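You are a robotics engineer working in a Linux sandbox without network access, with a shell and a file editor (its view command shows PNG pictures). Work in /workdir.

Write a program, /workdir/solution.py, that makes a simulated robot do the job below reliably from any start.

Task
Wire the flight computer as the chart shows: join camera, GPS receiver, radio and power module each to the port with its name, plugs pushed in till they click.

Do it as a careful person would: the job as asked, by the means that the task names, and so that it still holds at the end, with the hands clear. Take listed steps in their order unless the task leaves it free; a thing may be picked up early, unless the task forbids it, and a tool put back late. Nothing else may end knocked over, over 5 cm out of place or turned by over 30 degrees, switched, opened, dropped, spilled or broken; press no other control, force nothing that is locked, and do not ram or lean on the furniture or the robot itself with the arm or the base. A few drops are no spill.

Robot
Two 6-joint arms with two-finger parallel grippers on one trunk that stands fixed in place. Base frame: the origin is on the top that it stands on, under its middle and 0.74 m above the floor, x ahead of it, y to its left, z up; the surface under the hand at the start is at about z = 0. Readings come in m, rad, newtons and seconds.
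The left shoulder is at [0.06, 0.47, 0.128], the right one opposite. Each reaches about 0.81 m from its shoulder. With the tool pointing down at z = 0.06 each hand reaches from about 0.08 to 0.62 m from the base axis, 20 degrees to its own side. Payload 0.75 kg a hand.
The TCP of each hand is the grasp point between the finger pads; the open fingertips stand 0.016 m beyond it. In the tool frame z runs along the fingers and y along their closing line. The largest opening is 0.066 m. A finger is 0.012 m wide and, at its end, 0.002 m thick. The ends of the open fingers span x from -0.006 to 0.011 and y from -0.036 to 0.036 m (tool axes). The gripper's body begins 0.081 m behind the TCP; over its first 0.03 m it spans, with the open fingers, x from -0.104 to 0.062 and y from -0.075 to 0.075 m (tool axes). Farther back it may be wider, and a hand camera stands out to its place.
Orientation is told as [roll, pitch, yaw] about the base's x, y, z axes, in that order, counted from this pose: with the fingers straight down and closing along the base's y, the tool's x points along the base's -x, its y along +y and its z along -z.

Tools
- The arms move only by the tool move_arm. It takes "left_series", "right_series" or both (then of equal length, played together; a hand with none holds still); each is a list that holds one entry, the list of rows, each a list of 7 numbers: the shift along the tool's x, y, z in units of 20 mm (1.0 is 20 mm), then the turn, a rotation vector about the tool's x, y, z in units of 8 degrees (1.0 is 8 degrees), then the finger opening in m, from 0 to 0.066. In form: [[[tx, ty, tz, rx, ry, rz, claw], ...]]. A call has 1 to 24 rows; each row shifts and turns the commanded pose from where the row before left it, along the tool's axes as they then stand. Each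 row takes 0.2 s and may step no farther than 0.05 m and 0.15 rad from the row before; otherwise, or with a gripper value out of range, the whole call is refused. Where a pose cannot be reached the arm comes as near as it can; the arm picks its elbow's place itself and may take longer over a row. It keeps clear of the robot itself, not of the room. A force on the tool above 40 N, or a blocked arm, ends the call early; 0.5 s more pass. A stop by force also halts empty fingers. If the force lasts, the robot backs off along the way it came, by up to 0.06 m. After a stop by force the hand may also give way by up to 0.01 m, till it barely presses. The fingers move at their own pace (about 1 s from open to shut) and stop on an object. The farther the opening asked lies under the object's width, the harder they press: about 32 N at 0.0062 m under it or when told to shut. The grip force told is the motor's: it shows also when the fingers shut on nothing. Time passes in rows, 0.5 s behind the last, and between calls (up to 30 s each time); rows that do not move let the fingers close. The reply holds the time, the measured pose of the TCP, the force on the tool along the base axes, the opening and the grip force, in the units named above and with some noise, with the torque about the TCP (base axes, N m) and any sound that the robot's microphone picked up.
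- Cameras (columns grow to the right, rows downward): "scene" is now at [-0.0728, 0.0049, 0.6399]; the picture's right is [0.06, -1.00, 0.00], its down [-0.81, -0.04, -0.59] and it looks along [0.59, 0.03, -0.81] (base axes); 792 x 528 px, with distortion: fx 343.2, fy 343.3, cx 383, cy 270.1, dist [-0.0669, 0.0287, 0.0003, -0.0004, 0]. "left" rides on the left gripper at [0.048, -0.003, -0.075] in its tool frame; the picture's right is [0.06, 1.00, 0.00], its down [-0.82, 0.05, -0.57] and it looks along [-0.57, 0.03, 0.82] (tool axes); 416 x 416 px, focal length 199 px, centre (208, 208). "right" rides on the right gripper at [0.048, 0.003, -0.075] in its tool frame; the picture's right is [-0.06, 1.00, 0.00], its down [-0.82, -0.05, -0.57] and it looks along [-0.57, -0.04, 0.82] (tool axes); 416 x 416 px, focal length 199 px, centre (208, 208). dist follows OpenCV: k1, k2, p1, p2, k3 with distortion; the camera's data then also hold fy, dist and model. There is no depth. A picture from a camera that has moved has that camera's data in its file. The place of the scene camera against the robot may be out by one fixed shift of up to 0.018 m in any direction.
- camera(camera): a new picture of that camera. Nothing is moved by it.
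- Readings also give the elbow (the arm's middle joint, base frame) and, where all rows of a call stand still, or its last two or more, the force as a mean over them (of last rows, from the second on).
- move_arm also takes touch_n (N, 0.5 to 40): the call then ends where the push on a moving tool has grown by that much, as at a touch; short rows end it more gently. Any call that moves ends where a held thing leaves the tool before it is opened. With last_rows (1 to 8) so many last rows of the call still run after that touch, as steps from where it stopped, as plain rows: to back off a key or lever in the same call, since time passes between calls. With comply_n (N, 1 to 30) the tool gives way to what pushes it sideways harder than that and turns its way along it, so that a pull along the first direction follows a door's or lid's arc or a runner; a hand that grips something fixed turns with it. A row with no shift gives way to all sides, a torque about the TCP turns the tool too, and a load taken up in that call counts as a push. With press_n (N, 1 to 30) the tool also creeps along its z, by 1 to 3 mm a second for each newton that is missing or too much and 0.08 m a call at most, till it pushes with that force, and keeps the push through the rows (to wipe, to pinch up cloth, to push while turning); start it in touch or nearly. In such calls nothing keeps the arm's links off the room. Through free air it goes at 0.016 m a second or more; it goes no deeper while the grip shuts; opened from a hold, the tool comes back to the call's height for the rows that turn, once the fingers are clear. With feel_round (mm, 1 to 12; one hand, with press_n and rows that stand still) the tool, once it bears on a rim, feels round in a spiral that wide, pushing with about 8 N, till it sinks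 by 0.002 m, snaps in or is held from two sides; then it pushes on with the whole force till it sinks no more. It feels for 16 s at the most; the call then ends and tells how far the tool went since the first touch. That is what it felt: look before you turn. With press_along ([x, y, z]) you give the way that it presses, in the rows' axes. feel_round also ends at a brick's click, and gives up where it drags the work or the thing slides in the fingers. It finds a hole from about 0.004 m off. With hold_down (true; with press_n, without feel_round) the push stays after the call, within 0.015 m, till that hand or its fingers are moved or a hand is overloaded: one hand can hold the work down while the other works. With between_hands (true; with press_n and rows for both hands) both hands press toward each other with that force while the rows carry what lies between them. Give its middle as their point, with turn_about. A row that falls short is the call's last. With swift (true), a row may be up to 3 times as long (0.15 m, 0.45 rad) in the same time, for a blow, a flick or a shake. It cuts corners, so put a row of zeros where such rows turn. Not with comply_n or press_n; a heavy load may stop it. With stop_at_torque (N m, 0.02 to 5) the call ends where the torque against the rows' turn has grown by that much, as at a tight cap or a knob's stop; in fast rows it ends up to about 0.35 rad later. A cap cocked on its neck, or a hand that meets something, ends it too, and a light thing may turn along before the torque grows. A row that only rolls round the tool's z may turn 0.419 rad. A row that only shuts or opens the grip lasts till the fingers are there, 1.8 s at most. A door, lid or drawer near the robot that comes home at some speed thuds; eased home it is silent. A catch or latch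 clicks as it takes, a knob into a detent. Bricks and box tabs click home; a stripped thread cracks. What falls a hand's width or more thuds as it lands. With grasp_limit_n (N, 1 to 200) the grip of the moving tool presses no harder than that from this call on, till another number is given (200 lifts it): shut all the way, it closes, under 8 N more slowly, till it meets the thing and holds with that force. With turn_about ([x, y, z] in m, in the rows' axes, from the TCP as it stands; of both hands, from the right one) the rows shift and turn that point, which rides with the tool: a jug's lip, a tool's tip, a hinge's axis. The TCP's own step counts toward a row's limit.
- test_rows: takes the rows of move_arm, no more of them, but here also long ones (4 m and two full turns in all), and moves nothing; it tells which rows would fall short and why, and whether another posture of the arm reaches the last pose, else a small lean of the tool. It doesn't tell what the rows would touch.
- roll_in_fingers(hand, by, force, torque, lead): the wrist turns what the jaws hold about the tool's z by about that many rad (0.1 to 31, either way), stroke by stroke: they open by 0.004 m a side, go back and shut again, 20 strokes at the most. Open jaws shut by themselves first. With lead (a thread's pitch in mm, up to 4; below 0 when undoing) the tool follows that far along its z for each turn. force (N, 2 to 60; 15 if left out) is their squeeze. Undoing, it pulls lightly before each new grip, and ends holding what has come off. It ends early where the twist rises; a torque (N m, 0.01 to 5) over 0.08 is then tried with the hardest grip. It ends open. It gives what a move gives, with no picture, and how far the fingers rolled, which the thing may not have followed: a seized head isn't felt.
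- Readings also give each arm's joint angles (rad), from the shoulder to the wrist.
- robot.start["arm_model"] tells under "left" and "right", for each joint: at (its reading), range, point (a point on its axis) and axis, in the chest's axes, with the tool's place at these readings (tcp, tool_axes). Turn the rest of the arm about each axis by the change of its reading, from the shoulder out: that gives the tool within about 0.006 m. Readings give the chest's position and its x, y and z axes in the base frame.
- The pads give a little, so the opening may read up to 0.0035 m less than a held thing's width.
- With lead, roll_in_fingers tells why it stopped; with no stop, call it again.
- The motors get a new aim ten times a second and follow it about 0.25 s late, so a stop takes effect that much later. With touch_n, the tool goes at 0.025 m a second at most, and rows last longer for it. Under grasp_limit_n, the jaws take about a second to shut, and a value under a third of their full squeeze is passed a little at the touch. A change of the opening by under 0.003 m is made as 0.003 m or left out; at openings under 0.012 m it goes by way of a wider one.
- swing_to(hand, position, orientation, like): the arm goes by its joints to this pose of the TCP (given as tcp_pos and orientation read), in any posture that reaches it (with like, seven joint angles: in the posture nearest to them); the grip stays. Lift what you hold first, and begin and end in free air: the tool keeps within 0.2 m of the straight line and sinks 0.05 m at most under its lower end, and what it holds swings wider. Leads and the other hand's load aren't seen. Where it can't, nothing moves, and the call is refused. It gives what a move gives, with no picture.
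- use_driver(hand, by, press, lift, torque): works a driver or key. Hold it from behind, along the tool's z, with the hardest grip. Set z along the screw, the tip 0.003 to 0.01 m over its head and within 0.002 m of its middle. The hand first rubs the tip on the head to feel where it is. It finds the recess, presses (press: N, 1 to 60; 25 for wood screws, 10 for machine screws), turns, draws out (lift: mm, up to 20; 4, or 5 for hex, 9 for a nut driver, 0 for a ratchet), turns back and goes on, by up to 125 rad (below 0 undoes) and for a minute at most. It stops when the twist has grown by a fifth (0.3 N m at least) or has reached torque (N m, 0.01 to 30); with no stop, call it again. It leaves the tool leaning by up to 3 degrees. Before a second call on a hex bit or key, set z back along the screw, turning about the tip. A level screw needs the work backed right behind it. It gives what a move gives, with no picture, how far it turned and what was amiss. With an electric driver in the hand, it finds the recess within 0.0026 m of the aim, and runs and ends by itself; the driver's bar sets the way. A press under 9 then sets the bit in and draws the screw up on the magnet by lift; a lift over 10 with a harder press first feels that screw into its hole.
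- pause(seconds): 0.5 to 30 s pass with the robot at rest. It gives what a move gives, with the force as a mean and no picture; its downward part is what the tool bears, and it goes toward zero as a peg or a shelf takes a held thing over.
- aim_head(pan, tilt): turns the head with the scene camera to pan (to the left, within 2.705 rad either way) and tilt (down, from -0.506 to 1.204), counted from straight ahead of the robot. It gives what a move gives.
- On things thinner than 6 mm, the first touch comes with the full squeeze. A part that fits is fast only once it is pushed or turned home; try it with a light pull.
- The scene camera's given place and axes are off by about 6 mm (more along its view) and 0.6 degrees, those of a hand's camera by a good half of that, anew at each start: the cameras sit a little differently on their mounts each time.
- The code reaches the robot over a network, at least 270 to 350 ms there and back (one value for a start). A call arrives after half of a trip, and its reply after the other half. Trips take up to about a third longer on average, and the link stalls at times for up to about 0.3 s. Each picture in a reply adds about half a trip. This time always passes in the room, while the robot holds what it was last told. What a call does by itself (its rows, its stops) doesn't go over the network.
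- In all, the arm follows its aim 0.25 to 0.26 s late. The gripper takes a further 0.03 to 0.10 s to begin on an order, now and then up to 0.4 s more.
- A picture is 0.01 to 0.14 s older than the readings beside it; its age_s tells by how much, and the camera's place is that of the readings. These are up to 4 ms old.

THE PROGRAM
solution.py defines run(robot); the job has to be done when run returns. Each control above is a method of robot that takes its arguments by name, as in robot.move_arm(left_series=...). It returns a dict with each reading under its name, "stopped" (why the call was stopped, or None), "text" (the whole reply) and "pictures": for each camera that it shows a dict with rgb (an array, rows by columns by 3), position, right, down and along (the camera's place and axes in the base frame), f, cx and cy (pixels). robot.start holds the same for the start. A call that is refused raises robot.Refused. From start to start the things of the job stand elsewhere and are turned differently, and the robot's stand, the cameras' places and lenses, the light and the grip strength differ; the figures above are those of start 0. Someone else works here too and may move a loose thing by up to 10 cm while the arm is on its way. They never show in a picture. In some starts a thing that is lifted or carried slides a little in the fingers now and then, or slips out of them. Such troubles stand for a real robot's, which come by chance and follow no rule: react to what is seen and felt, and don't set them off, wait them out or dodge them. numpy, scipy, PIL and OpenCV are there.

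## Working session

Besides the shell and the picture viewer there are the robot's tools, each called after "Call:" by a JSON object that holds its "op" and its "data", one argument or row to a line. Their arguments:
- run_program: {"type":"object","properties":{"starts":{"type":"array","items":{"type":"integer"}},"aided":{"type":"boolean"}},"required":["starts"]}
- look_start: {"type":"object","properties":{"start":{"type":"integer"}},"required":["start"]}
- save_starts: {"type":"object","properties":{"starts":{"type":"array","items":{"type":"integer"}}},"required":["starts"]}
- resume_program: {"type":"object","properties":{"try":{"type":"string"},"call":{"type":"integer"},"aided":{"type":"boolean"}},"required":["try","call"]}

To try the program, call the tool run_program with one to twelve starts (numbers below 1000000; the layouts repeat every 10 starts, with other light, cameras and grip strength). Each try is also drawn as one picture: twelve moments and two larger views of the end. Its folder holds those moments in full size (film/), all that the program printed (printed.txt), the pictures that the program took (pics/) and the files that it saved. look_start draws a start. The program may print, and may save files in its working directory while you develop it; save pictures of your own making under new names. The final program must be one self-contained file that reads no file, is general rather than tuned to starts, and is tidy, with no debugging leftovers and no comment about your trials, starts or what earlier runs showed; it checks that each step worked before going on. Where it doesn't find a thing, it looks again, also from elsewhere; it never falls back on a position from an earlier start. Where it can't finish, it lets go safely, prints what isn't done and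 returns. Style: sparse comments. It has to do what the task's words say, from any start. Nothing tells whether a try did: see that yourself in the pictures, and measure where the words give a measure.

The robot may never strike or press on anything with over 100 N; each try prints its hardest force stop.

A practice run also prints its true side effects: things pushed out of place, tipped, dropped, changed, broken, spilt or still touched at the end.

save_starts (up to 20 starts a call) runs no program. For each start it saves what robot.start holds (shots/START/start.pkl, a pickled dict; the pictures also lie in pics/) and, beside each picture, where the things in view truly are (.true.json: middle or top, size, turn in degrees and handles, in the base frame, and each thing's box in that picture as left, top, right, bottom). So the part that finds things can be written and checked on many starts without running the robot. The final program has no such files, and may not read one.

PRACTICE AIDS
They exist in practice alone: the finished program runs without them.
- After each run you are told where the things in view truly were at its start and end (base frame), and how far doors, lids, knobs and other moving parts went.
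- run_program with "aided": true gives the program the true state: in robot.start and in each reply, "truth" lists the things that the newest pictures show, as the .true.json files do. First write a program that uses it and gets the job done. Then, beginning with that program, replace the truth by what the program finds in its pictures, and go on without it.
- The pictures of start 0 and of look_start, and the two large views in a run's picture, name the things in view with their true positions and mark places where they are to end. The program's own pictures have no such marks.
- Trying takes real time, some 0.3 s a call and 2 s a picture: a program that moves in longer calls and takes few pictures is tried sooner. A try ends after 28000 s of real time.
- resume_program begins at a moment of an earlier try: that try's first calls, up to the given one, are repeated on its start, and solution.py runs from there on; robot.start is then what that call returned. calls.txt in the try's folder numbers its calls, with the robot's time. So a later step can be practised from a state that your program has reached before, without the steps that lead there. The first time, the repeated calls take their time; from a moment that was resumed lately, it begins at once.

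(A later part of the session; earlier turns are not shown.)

View /workdir/v/b.png

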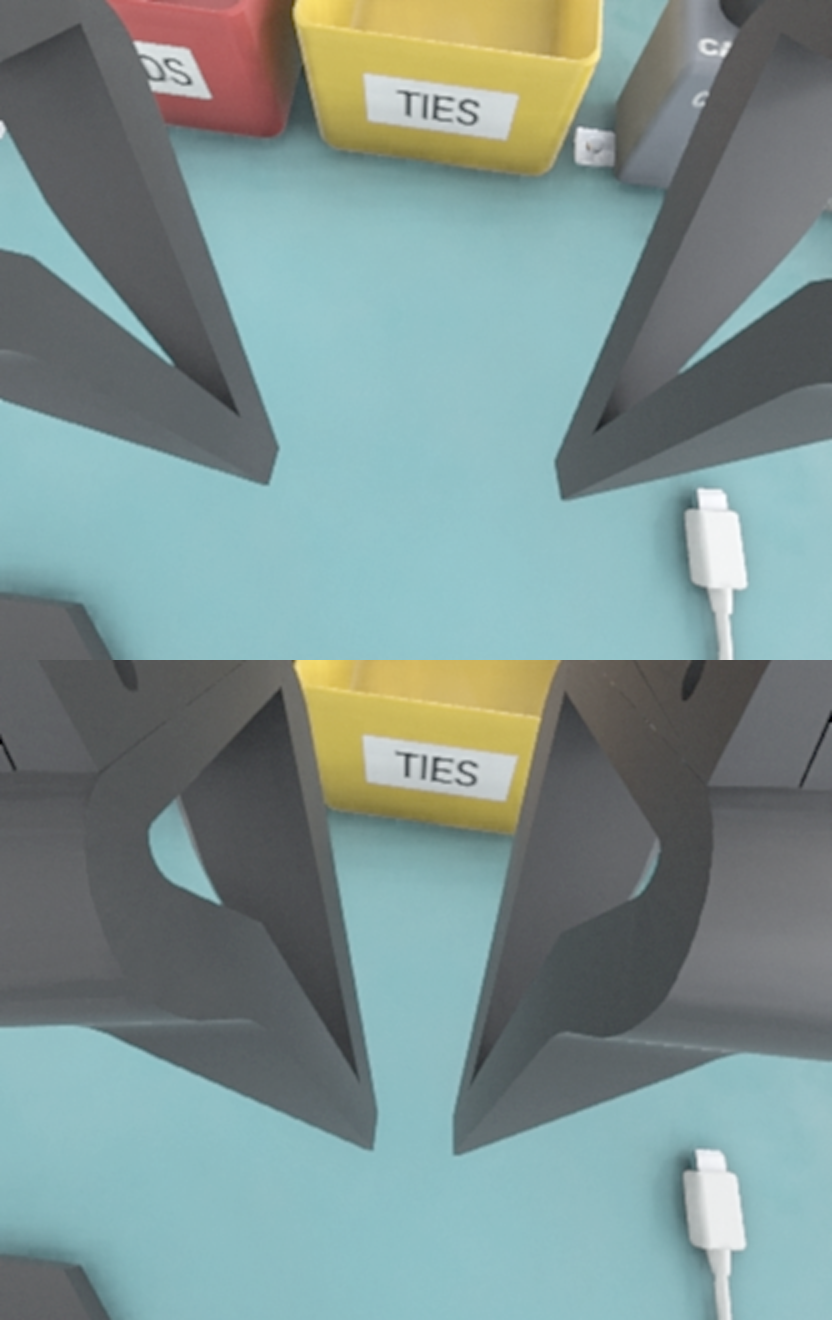

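View /workdir/v/a.png

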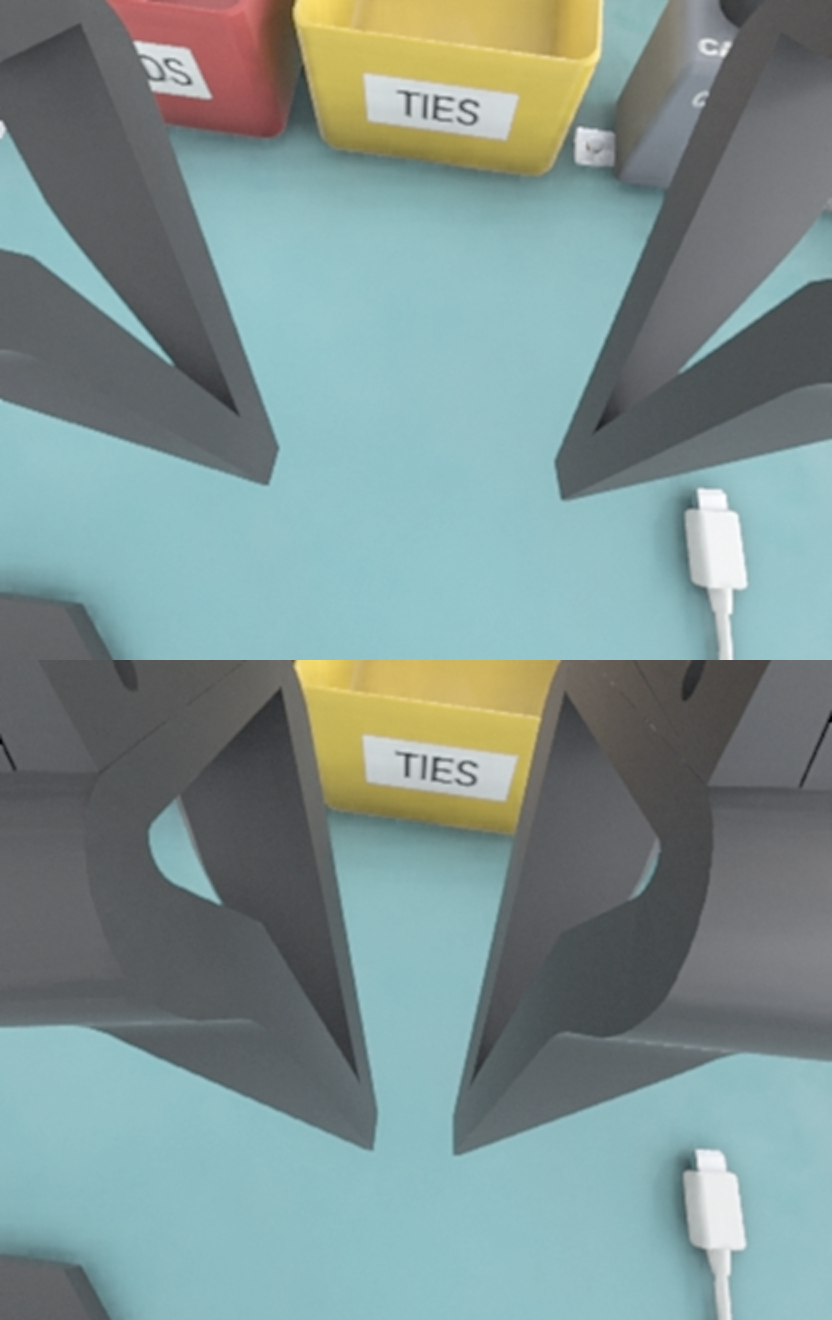

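```bash
cd /workdir && ls && wc -l src/*.py dev/*.py && cat src/a_vision.py
```

```text
__pycache__
build.sh
dev
pics
runs
shots
solution.py
src
start0
tr.sh
v
  444 src/a_vision.py
  388 src/b_arm.py
  195 src/c_job.py
   43 src/z_dev.py
  112 dev/ba.py
   50 dev/calib_finger.py
   73 dev/calib_rig.py
   29 dev/fine.py
   33 dev/head.py
   34 dev/kin.py
   18 dev/plot.py
   68 dev/plugv.py
  125 dev/portv.py
   13 dev/sheet.py
   25 dev/show.py
   13 dev/t1.py
   16 dev/t2.py
   10 dev/t3.py
   25 dev/util.py
 1714 total
"""Wires the flight computer: four leads, eight plugs, guided by the head and hand cameras."""
from collections import namedtuple
from itertools import product

import cv2
import numpy as np
from scipy import ndimage
from scipy.spatial.transform import Rotation

Port = namedtuple('Port', 'device name colour offset light')
Plug = namedtuple('Plug', 'colour place yaw score')

# The chart. An offset runs along the screwed-down row, leftward from the computer's middle.
LINKS = [
    (Port('camera', 'CAMERA', 'black', .285, True), Port('computer', 'CAMERA', 'black', .0225, False)),
    (Port('GPS receiver', 'GPS', 'white', .175, False), Port('computer', 'GPS', 'white', .0675, False)),
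    (Port('radio', 'RADIO', 'white', -.175, True), Port('computer', 'RADIO', 'white', -.0675, False)),
    (Port('power module', 'POWER', 'red', -.285, True), Port('computer', 'POWER', 'red', -.0225, False)),
]
PORT_HEIGHT = .030
# Label width, height over the socket, side shift and stretch; half width and half height of the socket.
FACES = {
    'CAMERA': (.03825, .0207, -.0002, 1.003, .0074, .0026),
    'GPS': (.0275, .0206, -.0002, 1.004, .0064, .0026),
    'POWER': (.0379, .0208, -.0001, 1.033, .0030, .0030),
    'RADIO': (.0382, .0210, -.0001, 1.056, .0064, .0026),
}
# Half width and half height of the body and of the nose, and the nose's length.
PLUGS = {
    'black': (.0105, .006, .007, .0023, .009),
    'white': (.009, .0055, .006, .0023, .009),
    'red': (.006, .006, .00275, .00275, .010),
}
BODY, RELIEF, CORD = .032, .010, .385
# Corners of a finger's outline in tool axes, y counted outward from its pad.
FINGER = np.array([[-.01965, .00547, -.04], [.00025, -.0001, .0143], [.0103, .00015, .01525], [.01873, .0219, -.03]])
X, Y, Z = np.eye(3)


class Trouble(Exception):
    """A step did not work out."""


def turn(vector):
    return Rotation.from_rotvec(vector).as_matrix()


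def turn_between(a, b):
    return Rotation.from_matrix(b @ a.T).as_rotvec()


def wrap(angle):
    return (angle + np.pi) % (2 * np.pi) - np.pi


def heading(yaw):
    return np.array([np.cos(yaw), np.sin(yaw), 0.])


def ramp(value, low, high):
    return np.clip((value - low) / (high - low), 0, 1)


def read(image, px):
    return ndimage.map_coordinates(image, [px[..., 1], px[..., 0]], order=1, mode='nearest')


class Picture:
    def __init__(self, data):
        self.rgb = np.float32(data['rgb'])
        self.place = np.array(data['position'], float)
        self.axes = Rotation.from_matrix(np.array([data['right'], data['down'], data['along']])).as_matrix()
        self.focal = np.array([data['f'], data.get('fy', data['f'])])
        self.centre = np.array([data['cx'], data['cy']])
        self.dist = data.get('dist')

    def project(self, points):
        c = (points - self.place) @ self.axes.T
        q = c[..., :2] / np.maximum(c[..., 2:], 1e-3)
        if self.dist is not None:
            k1, k2, p1, p2, k3 = self.dist[:5]
            r = (q * q).sum(-1, keepdims=True)
            q = q * (1 + r * (k1 + r * (k2 + r * k3)) + 2 * (q @ [p2, p1])[..., None]) + r * [p2, p1]
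        return q * self.focal + self.centre

    def rays(self, px):
        return np.c_[(px - self.centre) / self.focal, np.ones(len(px))] @ self.axes

    def drop(self, point, z):
        """Where the line of sight through a point meets the level z."""
        return self.place + (point - self.place) * (z - self.place[2]) / (point[2] - self.place[2])

    def cover(self, polygons, margin):
        mask = np.zeros(self.rgb.shape[:2], np.uint8)
        for polygon in polygons:
            cv2.fillPoly(mask, [np.int32(np.round(np.clip(polygon, -4000, 4000)))], 1)
        return cv2.dilate(mask, np.ones((2 * margin + 1,) * 2)) > 0


class Plan:
    """A picture laid flat on a level, with maps of how white, black or red it is against the mat."""

    def __init__(self, pic, low, high, z, cell, hidden=None):
        self.low, self.cell, self.z = np.array(low[:2], float), cell, z
        self.x, self.y = np.meshgrid(np.arange(low[0], high[0], cell), np.arange(low[1], high[1], cell))
        px = np.float32(pic.project(np.dstack([self.x, self.y, np.full_like(self.x, z)])))
        self.rgb = cv2.remap(pic.rgb, px, None, cv2.INTER_LINEAR) + 1
        seen = np.ones(pic.rgb.shape[:2], np.uint8) if hidden is None else np.uint8(~hidden)
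        self.seen = cv2.remap(seen, px, None, cv2.INTER_NEAREST) > 0
        red, green, blue = np.moveaxis(self.rgb, 2, 0)
        self.mat = self.seen & (green > 1.25 * red) & (blue > 1.15 * red) & (blue < 1.35 * green) & (green > 50)
        usual = np.median(self.rgb[self.mat], 0) if self.mat.any() else np.ones(3)
        self.mat &= green > .7 * usual[1]
        weight = np.float32(self.mat)[..., None]
        size = (int(.09 / cell) | 1,) * 2
        ground = (cv2.blur(self.rgb * weight, size) + .01 * usual) / (cv2.blur(weight, size)[..., None] + .01)
        red, green, _ = np.moveaxis(self.rgb / ground, 2, 0)
        warmth = red / green
        maps = {
            'white': ramp(red, 1.15, 1.6) * ramp(green, .8, 1.0) * ramp(warmth, 2.6, 2.1),
            'black': ramp(green, .85, .55) * ramp(warmth, 3.2, 2.3) * (.4 + .6 * ramp(warmth, 1.05, 1.3)),
            'red': ramp(warmth, 1.7, 3.2) * ramp(green, .95, .7),
        }
        self.maps = {colour: np.float32(m * self.seen) for colour, m in maps.items()}

    def at(self, image, points):
        return read(image, (np.asarray(points)[..., :2] - self.low) / self.cell)

    def bulk(self):
        """All that is not mat and too big to be a lead."""
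        wide = ndimage.distance_transform_edt(~self.mat) * self.cell > .026
        return ndimage.distance_transform_edt(~wide) * self.cell < .038

    def plugs(self, colour, allowed, slant=(0, 0), least=.58):
        """Plugs of one colour, best first. The slant is how far the view smears a plug's top sideways."""
        half, shade = PLUGS[colour][0], self.maps[colour]
        solid = cv2.blur(shade, (int(.008 / self.cell) | 1,) * 2) * allowed
        solid[::2, ::2] = solid[1::2, 1::2] = 0
        cells = np.argwhere(solid > max(.5, np.sort(solid, None)[-3000]))
        if not len(cells):
            return []
        n = int(.05 / self.cell)
        shade, mat = np.pad(shade, n), np.pad(self.mat | ~self.seen, n)
        x, y = np.meshgrid(*[np.arange(-n, n + 1) * self.cell] * 2)

        def mean(image, zone):
            spots = np.argwhere(zone)
            spots = spots[::len(spots) // 40 + 1]
            return image[cells[:, :1] + spots[:, 0], cells[:, 1:] + spots[:, 1]].mean(1)

        yaws, scores = np.arange(60) * np.pi / 30, []
        for yaw in yaws:
            c, s = np.cos(yaw), np.sin(yaw)
            u, v = x * c + y * s, y * c - x * s
            du, dv = slant[0] * c + slant[1] * s, slant[1] * c - slant[0] * s
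            out = np.min([np.maximum(abs(u - k * du) - BODY / 2, abs(v - k * dv) - half) for k in (-1, 0, 1)], 0)
            quarters = [mean(shade, (out < -.0005) & (a * u > 0) & (b * v > .001)) for a, b in product((-1, 1), repeat=2)]
            rim = mean(shade, (out > .0015) & (out < .006) & ((abs(v) > .007) | (u > 0) & (colour != 'white')))
            tail = mean(shade, (u < -.02) & (u > -.04) & (abs(v) < .0025))
            ahead = mean(shade, (u > .029) & (u < .042) & (abs(v) < .004))
            around = mean(mat, (out > .008) & (out < .02))
            score = (np.min(quarters, 0) + np.mean(quarters, 0)) / 2 - .8 * rim + .25 * (tail - ahead)
            scores.append(score - 2 * np.maximum(.4 - around, 0))
        best, yaws = np.max(scores, 0), wrap(yaws[np.argmax(scores, 0)])
        places = np.c_[self.low + cells[:, ::-1] * self.cell, np.full(len(cells), self.z)]
        found = []
        while best.max() > least and len(found) < 6:
            i = best.argmax()
            found.append(Plug(colour, places[i], yaws[i], best[i]))
            u, v, _ = ((places - places[i]) @ turn(Z * yaws[i])).T
            best[(abs(u) < .032) & (abs(v) < half + .006)] = 0
        return found


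def find_row(pic):
    """The middle of the foot of the computer's front, and its turn."""
    plan = Plan(pic, (.15, -.45), (.65, .45), 0, .0015)
    red, green, blue = np.moveaxis(plan.rgb, 2, 0)
    orange = (green < .8 * red) & (green > .42 * red) & (blue < .75 * green) & (red > 70)
    orange = cv2.morphologyEx(np.uint8(orange), cv2.MORPH_OPEN, np.ones((3, 3)))
    labels, count = ndimage.label(cv2.morphologyEx(orange, cv2.MORPH_CLOSE, np.ones((7, 7))))
    for label in np.argsort(-np.bincount(labels.ravel())[1:])[:min(count, 4)] + 1:
        blob = labels == label
        rows = np.flatnonzero(blob.any(1))
        front, side = plan.x[0, blob[rows].argmax(1)], plan.y[rows, 0]
        near = abs(front - np.median(front)) < .015
        for limit in (.006, .003, .003):
            if near.sum() < 40:
                break
            slope, level = np.polyfit(side[near], front[near], 1)
            near = abs(front - level - slope * side) < limit
        else:
            strip = plan.y[blob & (plan.x - level - slope * plan.y < .012)]
            if abs(np.ptp(strip) - .2) < .025:
                middle = (strip.min() + strip.max()) / 2
                return np.array([level + slope * middle, middle, 0]), -np.arctan(slope)
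    return None


def trace_cord(plan, ridge, start, ends):
    """For each end (place, yaw of the plug), how badly a cord of the right length leads there from the start."""
    step = .006
    bends = np.array([0, .1, -.1, .25, -.25, .5, -.5])
    place, yaw, cost = start[0][None, :2], np.array([start[1] + np.pi]), np.zeros(1)
    best = np.full(len(ends), 50.)
    for k in range(1, int((CORD + .05) / step)):
        yaw = (yaw[:, None] + bends).ravel()
        cost = (cost[:, None] + 2 * bends ** 2).ravel()
        way = np.c_[np.cos(yaw), np.sin(yaw)] * step
        place = np.repeat(place, len(bends), 0) + way
        cost += 1 - (plan.at(ridge, place) + plan.at(ridge, place - way / 2)) / 2
        order = np.argsort(cost)
        bins = np.round(place[order] / .002) @ [1e6, 1e3] + np.round(wrap(yaw[order]) / .15)
        keep = order[np.sort(np.unique(bins, return_index=True)[1])[:2500]]
        place, yaw, cost = place[keep], yaw[keep], cost[keep]
        left = CORD - k * step
        for i, (end, end_yaw) in enumerate(ends):
            miss = (np.linalg.norm(place - end[:2], axis=1) / .006) ** 2 + 4 * wrap(yaw - end_yaw) ** 2
            best[i] = min(best[i], (cost + miss).min() + max(abs(left) - .015, 0) * 200)
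    return best


def arc(x, y, rx, ry, first, last):
    t = np.radians(np.linspace(first, last, 16))
    return list(zip(x + rx * np.cos(t), y + ry * np.sin(t)))


def bowl(x, radius, low):
    return [(284, 1295)] + arc(x, (1295 + low) / 2, radius, (1295 - low) / 2, 90, -90) + [(284, low)]


# Bold sans capitals as advance and strokes, 1409 units high.
STEM = [(284, -200), (284, 1600)]
FONT = {
    'A': (1479, [[(130, -200), (739, 1440), (1346, -200)], [(430, 470), (1050, 470)]]),
    'C': (1479, [arc(790, 705, 558, 608, 36, 326)]),
    'D': (1479, [STEM, bowl(680, 565, 114)]),
    'E': (1366, [STEM, [(284, 114), (1170, 114)], [(284, 713), (1070, 713)], [(284, 1295), (1130, 1295)]]),
    'G': (1593, [arc(805, 705, 572, 608, 36, 315) + [(1335, 280), (1335, 630), (950, 630)]]),
    'I': (569, [STEM]),
    'M': (1706, [[(268, -200), (268, 1440), (370, 1440), (853, 60), (1336, 1440), (1438, 1440), (1438, -200)]]),
    'O': (1593, [arc(795, 705, 562, 608, 0, 360)]),
    'P': (1366, [STEM, bowl(780, 368, 610)]),
    'R': (1479, [STEM, bowl(830, 365, 650), [(900, 600), (1390, -200)]]),
    'S': (1366, [arc(690, 1025, 425, 290, 15, 250) + arc(680, 400, 460, 305, 72, -168)]),
    'W': (1933, [[(100, 1600), (540, 40), (966, 1370), (1392, 40), (1833, 1600)]]),
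}


class Face:
    """A drawing of a port with its name, to be matched to pictures. A port's x axis points into the socket."""
    CELL = .0002
    LOW, HIGH = np.array([-.026, -.008]), np.array([.026, .030])

    def __init__(self, port):
        width, lift, side, stretch, half_width, half_height = FACES[port.name]
        total = sum(FONT[c][0] for c in port.name) / 10
        text, x = np.zeros((142, int(total)), np.uint8), 0
        for advance, strokes in map(FONT.get, port.name):
            for stroke in strokes:
                line = np.int32([((x + a) * 1.6, (1414 - b) * 1.6) for a, b in stroke])
                cv2.polylines(text, [line], False, 255, 26, cv2.LINE_AA, 4)
            x += advance
        u, v = np.meshgrid(*[np.arange(a, b + 1e-6, self.CELL) for a, b in zip(self.LOW, self.HIGH)])
        where = np.dstack([((u - side) / width + .5) * total, 70.9 - (v - lift) * total / width / stretch])
        text = cv2.remap(cv2.GaussianBlur(text, (0, 0), 2), np.float32(where), None, cv2.INTER_LINEAR) / 255
        box = np.maximum(abs(u) - half_width, abs(v) - half_height)
        out = np.hypot(u, v) - half_width if port.colour == 'red' else box
        hole, plate = (ramp(out - rim, self.CELL / 2, -self.CELL / 2) for rim in (0, .001))
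        self.layers = np.float32([text, hole, plate - hole])
        self.shades = (1, -.25, .5) if port.light else (-1, -.9, .1)
        self.near = np.float32(cv2.dilate(np.float32(self.layers.sum(0) > .3), np.ones((21, 21))))

    @staticmethod
    def points(place, axes, u, v):
        return place - np.multiply.outer(u, axes[:, 1]) + np.multiply.outer(v, axes[:, 2])

    def cells(self, pic, rays, place, axes):
        eye, way = (pic.place - place) @ axes, rays @ axes
        hit = eye - way * (eye[0] / way[:, :1])
        return (hit[:, 1:] * (-1, 1) - self.LOW) / self.CELL

    def search(self, pic, place, axes, reach, hidden):
        """The best match within reach of a place: its correlation, place and axes."""
        grey, free = pic.rgb @ np.float32([.3, .55, .15]), np.float32(~hidden)
        drawing = cv2.GaussianBlur(np.tensordot(np.float32(self.shades), self.layers, 1), (0, 0), 3)[::3, ::3]
        window, cell = self.near[::3, ::3].copy(), 3 * self.CELL
        n = int(reach / cell)
        u, v = np.meshgrid(*[a + cell * np.arange(-n, size + n) for a, size in zip(self.LOW, drawing.shape[::-1])])
        sight = (place - pic.place) / np.linalg.norm(place - pic.place)
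        best = (-1, place, axes)
        for depth, spin in product(np.linspace(-reach, reach, 2 * int(reach / .008) + 3), (-.05, 0, .05)):
            middle, spun = place + depth * sight, turn(sight * spin) @ axes
            px = np.float32(pic.project(self.points(middle, spun, u, v)))
            mask = cv2.remap(free, px, None, cv2.INTER_NEAREST)
            image = cv2.remap(grey, px, None, cv2.INTER_LINEAR)
            image = (image - image.mean()) * mask
            count, si, sd, sii, sdd, sid = (cv2.matchTemplate(a, b * window, cv2.TM_CCORR) for a, b in (
                (mask, 1), (image, 1), (mask, drawing), (image * image, 1), (mask, drawing ** 2), (image, drawing)))
            count = np.maximum(count, 1)
            spread = np.maximum(sii - si * si / count, 4 * count) * np.maximum(sdd - sd * sd / count, .01)
            match = (sid - si * sd / count) / np.sqrt(spread) * np.minimum(count / window.sum() / .45, 1)
            i, j = np.unravel_index(match.argmax(), match.shape)
            if match[i, j] > best[0]:
                best = (match[i, j], self.points(middle, spun, (j - n) * cell, (i - n) * cell), spun)
        return best

    def fit(self, pic, place, axes, prior, hidden):
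        """Refines a pose against a prior (place, axes, their spreads): the share explained, place and axes."""
        grey = pic.rgb @ np.float32([.3, .55, .15])
        stiff = np.repeat(1 / np.square(prior[2:]), 3)
        for blur in (1.6, 1.1, .9):
            corners = np.array(list(product(*zip(self.LOW, self.HIGH)))).T
            box = np.clip(pic.project(self.points(place, axes, *corners)), 0, len(grey) - 1).astype(int)
            px = np.mgrid[box[:, 0].min():box[:, 0].max() + 1, box[:, 1].min():box[:, 1].max() + 1].reshape(2, -1).T
            px = px[(read(self.near, self.cells(pic, pic.rays(px), place, axes)) > .5) & ~hidden[px[:, 1], px[:, 0]]]
            if len(px) < 150:
                return 0, place, axes
            rays, seen = pic.rays(px), cv2.GaussianBlur(grey, (0, 0), np.sqrt(blur ** 2 - .55))[px[:, 1], px[:, 0]]
            steps = pic.project(self.points(place, axes, np.array([0, 1, 1]) * self.CELL, np.array([60, 60, 61]) * self.CELL))
            across, upward = blur / np.linalg.norm(np.diff(steps, axis=0), axis=1)
            soft = np.array([cv2.GaussianBlur(layer, (0, 0), across, sigmaY=upward) for layer in self.layers])
            weight = np.ones(len(px))
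            for _ in range(4):
                cells = self.cells(pic, rays, place, axes)
                u, v = (cells * self.CELL + self.LOW).T * 50
                basis = np.array([read(layer, cells) for layer in soft] + [v > .55, v <= .55, u, u * u, v]).T
                shade = np.linalg.solve(basis.T * weight @ basis + 1e-3 * np.eye(8), basis.T * weight @ seen)
                rest = seen - basis @ shade
                noise = max(1.5 * np.median(abs(rest)), .06 * abs(shade[0]), 1.5)
                weight = 1 / (1 + (rest / (2.5 * noise)) ** 2)
                slope = np.array([read(g, cells) for g in np.gradient(np.tensordot(shade[:3], soft, 1))[::-1]]).T
                moves = [self.cells(pic, rays, place + e[:3], turn(e[3:]) @ axes) - cells for e in np.eye(6) * 1e-5]
                jacobian = np.c_[(np.array(moves) * slope).sum(2).T / 1e-5, basis]
                weighted = jacobian.T * weight / (3 * noise) ** 2
                back = np.r_[stiff * np.r_[prior[0] - place, turn_between(axes, prior[1])], np.zeros(8)]
                change = np.linalg.solve(weighted @ jacobian + np.diag(np.r_[stiff, [1e-6] * 8]), weighted @ rest + back)
                place, axes = place + change[:3], turn(change[3:6]) @ axes
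        plain = seen - basis[:, 3:] @ np.linalg.lstsq(basis[:, 3:], seen, rcond=None)[0]
        return 1 - (weight @ rest ** 2) / (weight @ plain ** 2 + 1e-9), place, axes


def tone(pic, colour):
    """A grey picture in which things of this colour are brighter than the mat."""
    mix = {'black': (.2, -.8, -.2), 'white': (.7, .2, .1), 'red': (.6, -.45, -.15), 'finger': (-.35, -.35, -.3)}
    return cv2.GaussianBlur(pic.rgb @ np.float32(mix[colour]), (0, 0), .7)


def fit_outline(pic, grey, outline, place, axes, prior, reaches):
    """Moves a body till its outline lies on edges of the picture: the share that does, place and axes.

    The prior holds a place, axes and the spreads of shifts and turns along those axes."""
    frame = np.kron(np.eye(2), prior[1])
    stiff = frame / np.square(np.r_[prior[2], prior[3]]) @ frame.T
    for reach in reaches:
        points, normals = outline(place, axes)
        if len(points) < 12:
            return 0, place, axes
        px = pic.project(place + points @ axes.T)
        along = np.arange(-reach - 1, reach + 1.01, .25)
        profile = read(grey, px[:, None] + along[:, None] * normals[:, None])
        fall, along = profile[:, :-4] - profile[:, 4:], along[2:-2]
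        i, j = np.arange(len(px)), (fall * (1 - .3 * (along / reach) ** 2))[:, 2:-2].argmax(1) + 2
        before, peak, after = fall[i, j - 2], fall[i, j], fall[i, j + 2]
        off = along[j] + .25 * np.clip((before - after) / np.minimum(before - 2 * peak + after, -1e-3), -2, 2)
        sure = ramp(peak, 2, 12)
        moves = [pic.project(place + e[:3] + points @ (turn(e[3:]) @ axes).T) - px for e in np.eye(6) * 1e-5]
        jacobian = (np.array(moves) * normals).sum(2).T / 1e-5
        back, change = np.r_[prior[0] - place, turn_between(axes, prior[1])], np.zeros(6)
        for _ in range(5):
            weighted = jacobian.T * sure / (1 + ((off - jacobian @ change) / (reach / 3)) ** 2)
            change = np.linalg.solve(weighted @ jacobian + stiff, weighted @ off + stiff @ back)
        place, axes = place + change[:3], turn(change[3:]) @ axes
    return np.mean(sure * (abs(off - jacobian @ change) < 1)), place, axes


def finger_corners(width):
    return [(FINGER + Y * width / 2) * (1, side, 1) for side in (1, -1)]


def finger_outline(pic, width):
    def outline(place, axes):
        points, normals = [], []
        for corners in finger_corners(width):
            px = pic.project(place + corners @ axes.T)
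            for i, share in enumerate((np.linspace(.1, .97, 30), np.linspace(.2, .8, 10), np.linspace(.05, .7, 24))):
                normal = (px[i + 1] - px[i])[::-1] * (1, -1)
                normal *= np.sign(normal @ (px[i] - px.mean(0))) / np.linalg.norm(normal)
                points += list(corners[i] + np.outer(share, corners[i + 1] - corners[i]))
                normals += [normal] * len(share)
        return np.array(points), np.array(normals)
    return outline


def finger_shapes(pic, width):
    """Polygons of all that the fingers and their carriers may hide."""
    shapes = []
    for corners in finger_corners(width):
        a, b, c, d = pic.project(pic.tool[0] + corners @ pic.tool[1].T)
        shapes.append(np.array([b + 3 * (a - b), b, c, c + 4 * (d - c), c + 4 * (d - c) + 3 * (a - b)]))
    return shapes


def plug_parts(colour):
    """Surface points of body, relief, nose and cord. The origin is the middle of the body's front."""
    half_width, half_height, nose_width, nose_height, nose = PLUGS[colour]
    k = np.arange(300) + .5
    ball = np.c_[np.sqrt(1 - (1 - k / 150) ** 2)[:, None] * np.c_[np.cos(2.4 * k), np.sin(2.4 * k)], 1 - k / 150]
    ring = np.array([(0, np.cos(a), np.sin(a)) for a in np.arange(24) * np.pi / 12])
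    edge = .002
    body = np.sign(ball) * (BODY / 2 - edge, half_width - edge, half_height - edge) + edge * ball - X * BODY / 2
    section = ring if colour == 'red' else np.array(list(product([0], (-1, 1), (-1, 1))))
    section = section * (0, nose_width, nose_height)
    return [body, np.r_[ring * .0042 - X * BODY, ring * .003 - X * (BODY + RELIEF)], np.r_[section, section + X * nose],
            np.r_[ring * .0023 - X * (BODY + RELIEF), ring * .0035 - X * (BODY + RELIEF + .008)]]


def plug_shapes(pic, colour, place, axes):
    return [cv2.convexHull(np.float32(pic.project(place + part @ axes.T)))[:, 0] for part in plug_parts(colour)]


def plug_outline(pic, colour, hidden):
    parts = plug_parts(colour)

    def outline(place, axes):
        shapes = plug_shapes(pic, colour, place, axes)
        nose_behind = (pic.place - place) @ axes[:, 0] < 0 and colour != 'white'
        points, normals = [], []
        for part, others in ((parts[0], [1, 3] + [2] * (not nose_behind)), (parts[1], [0, 3])):
            px = np.float32(pic.project(place + part @ axes.T))
            a = cv2.convexHull(px, returnPoints=False)[:, 0]
            b = np.roll(a, -1)
            length = np.linalg.norm(px[b] - px[a], axis=1)
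            run = np.r_[0, np.cumsum(length)]
            for s in np.arange(0, min(run[-1], 900), 1.5):
                i = np.searchsorted(run, s, 'right') - 1
                share = (s - run[i]) / length[i]
                x, y = map(float, px[a[i]] + share * (px[b[i]] - px[a[i]]))
                if (3 < min(x, y) and max(x, y) < len(hidden) - 4 and not hidden[round(y), round(x)]
                        and all(cv2.pointPolygonTest(shapes[o], (x, y), True) < -1.5 for o in others)):
                    points.append(part[a[i]] + share * (part[b[i]] - part[a[i]]))
                    normals.append((px[b[i]] - px[a[i]])[::-1] * (1, -1) / length[i])
        return np.array(points), np.array(normals)
    return outline
```

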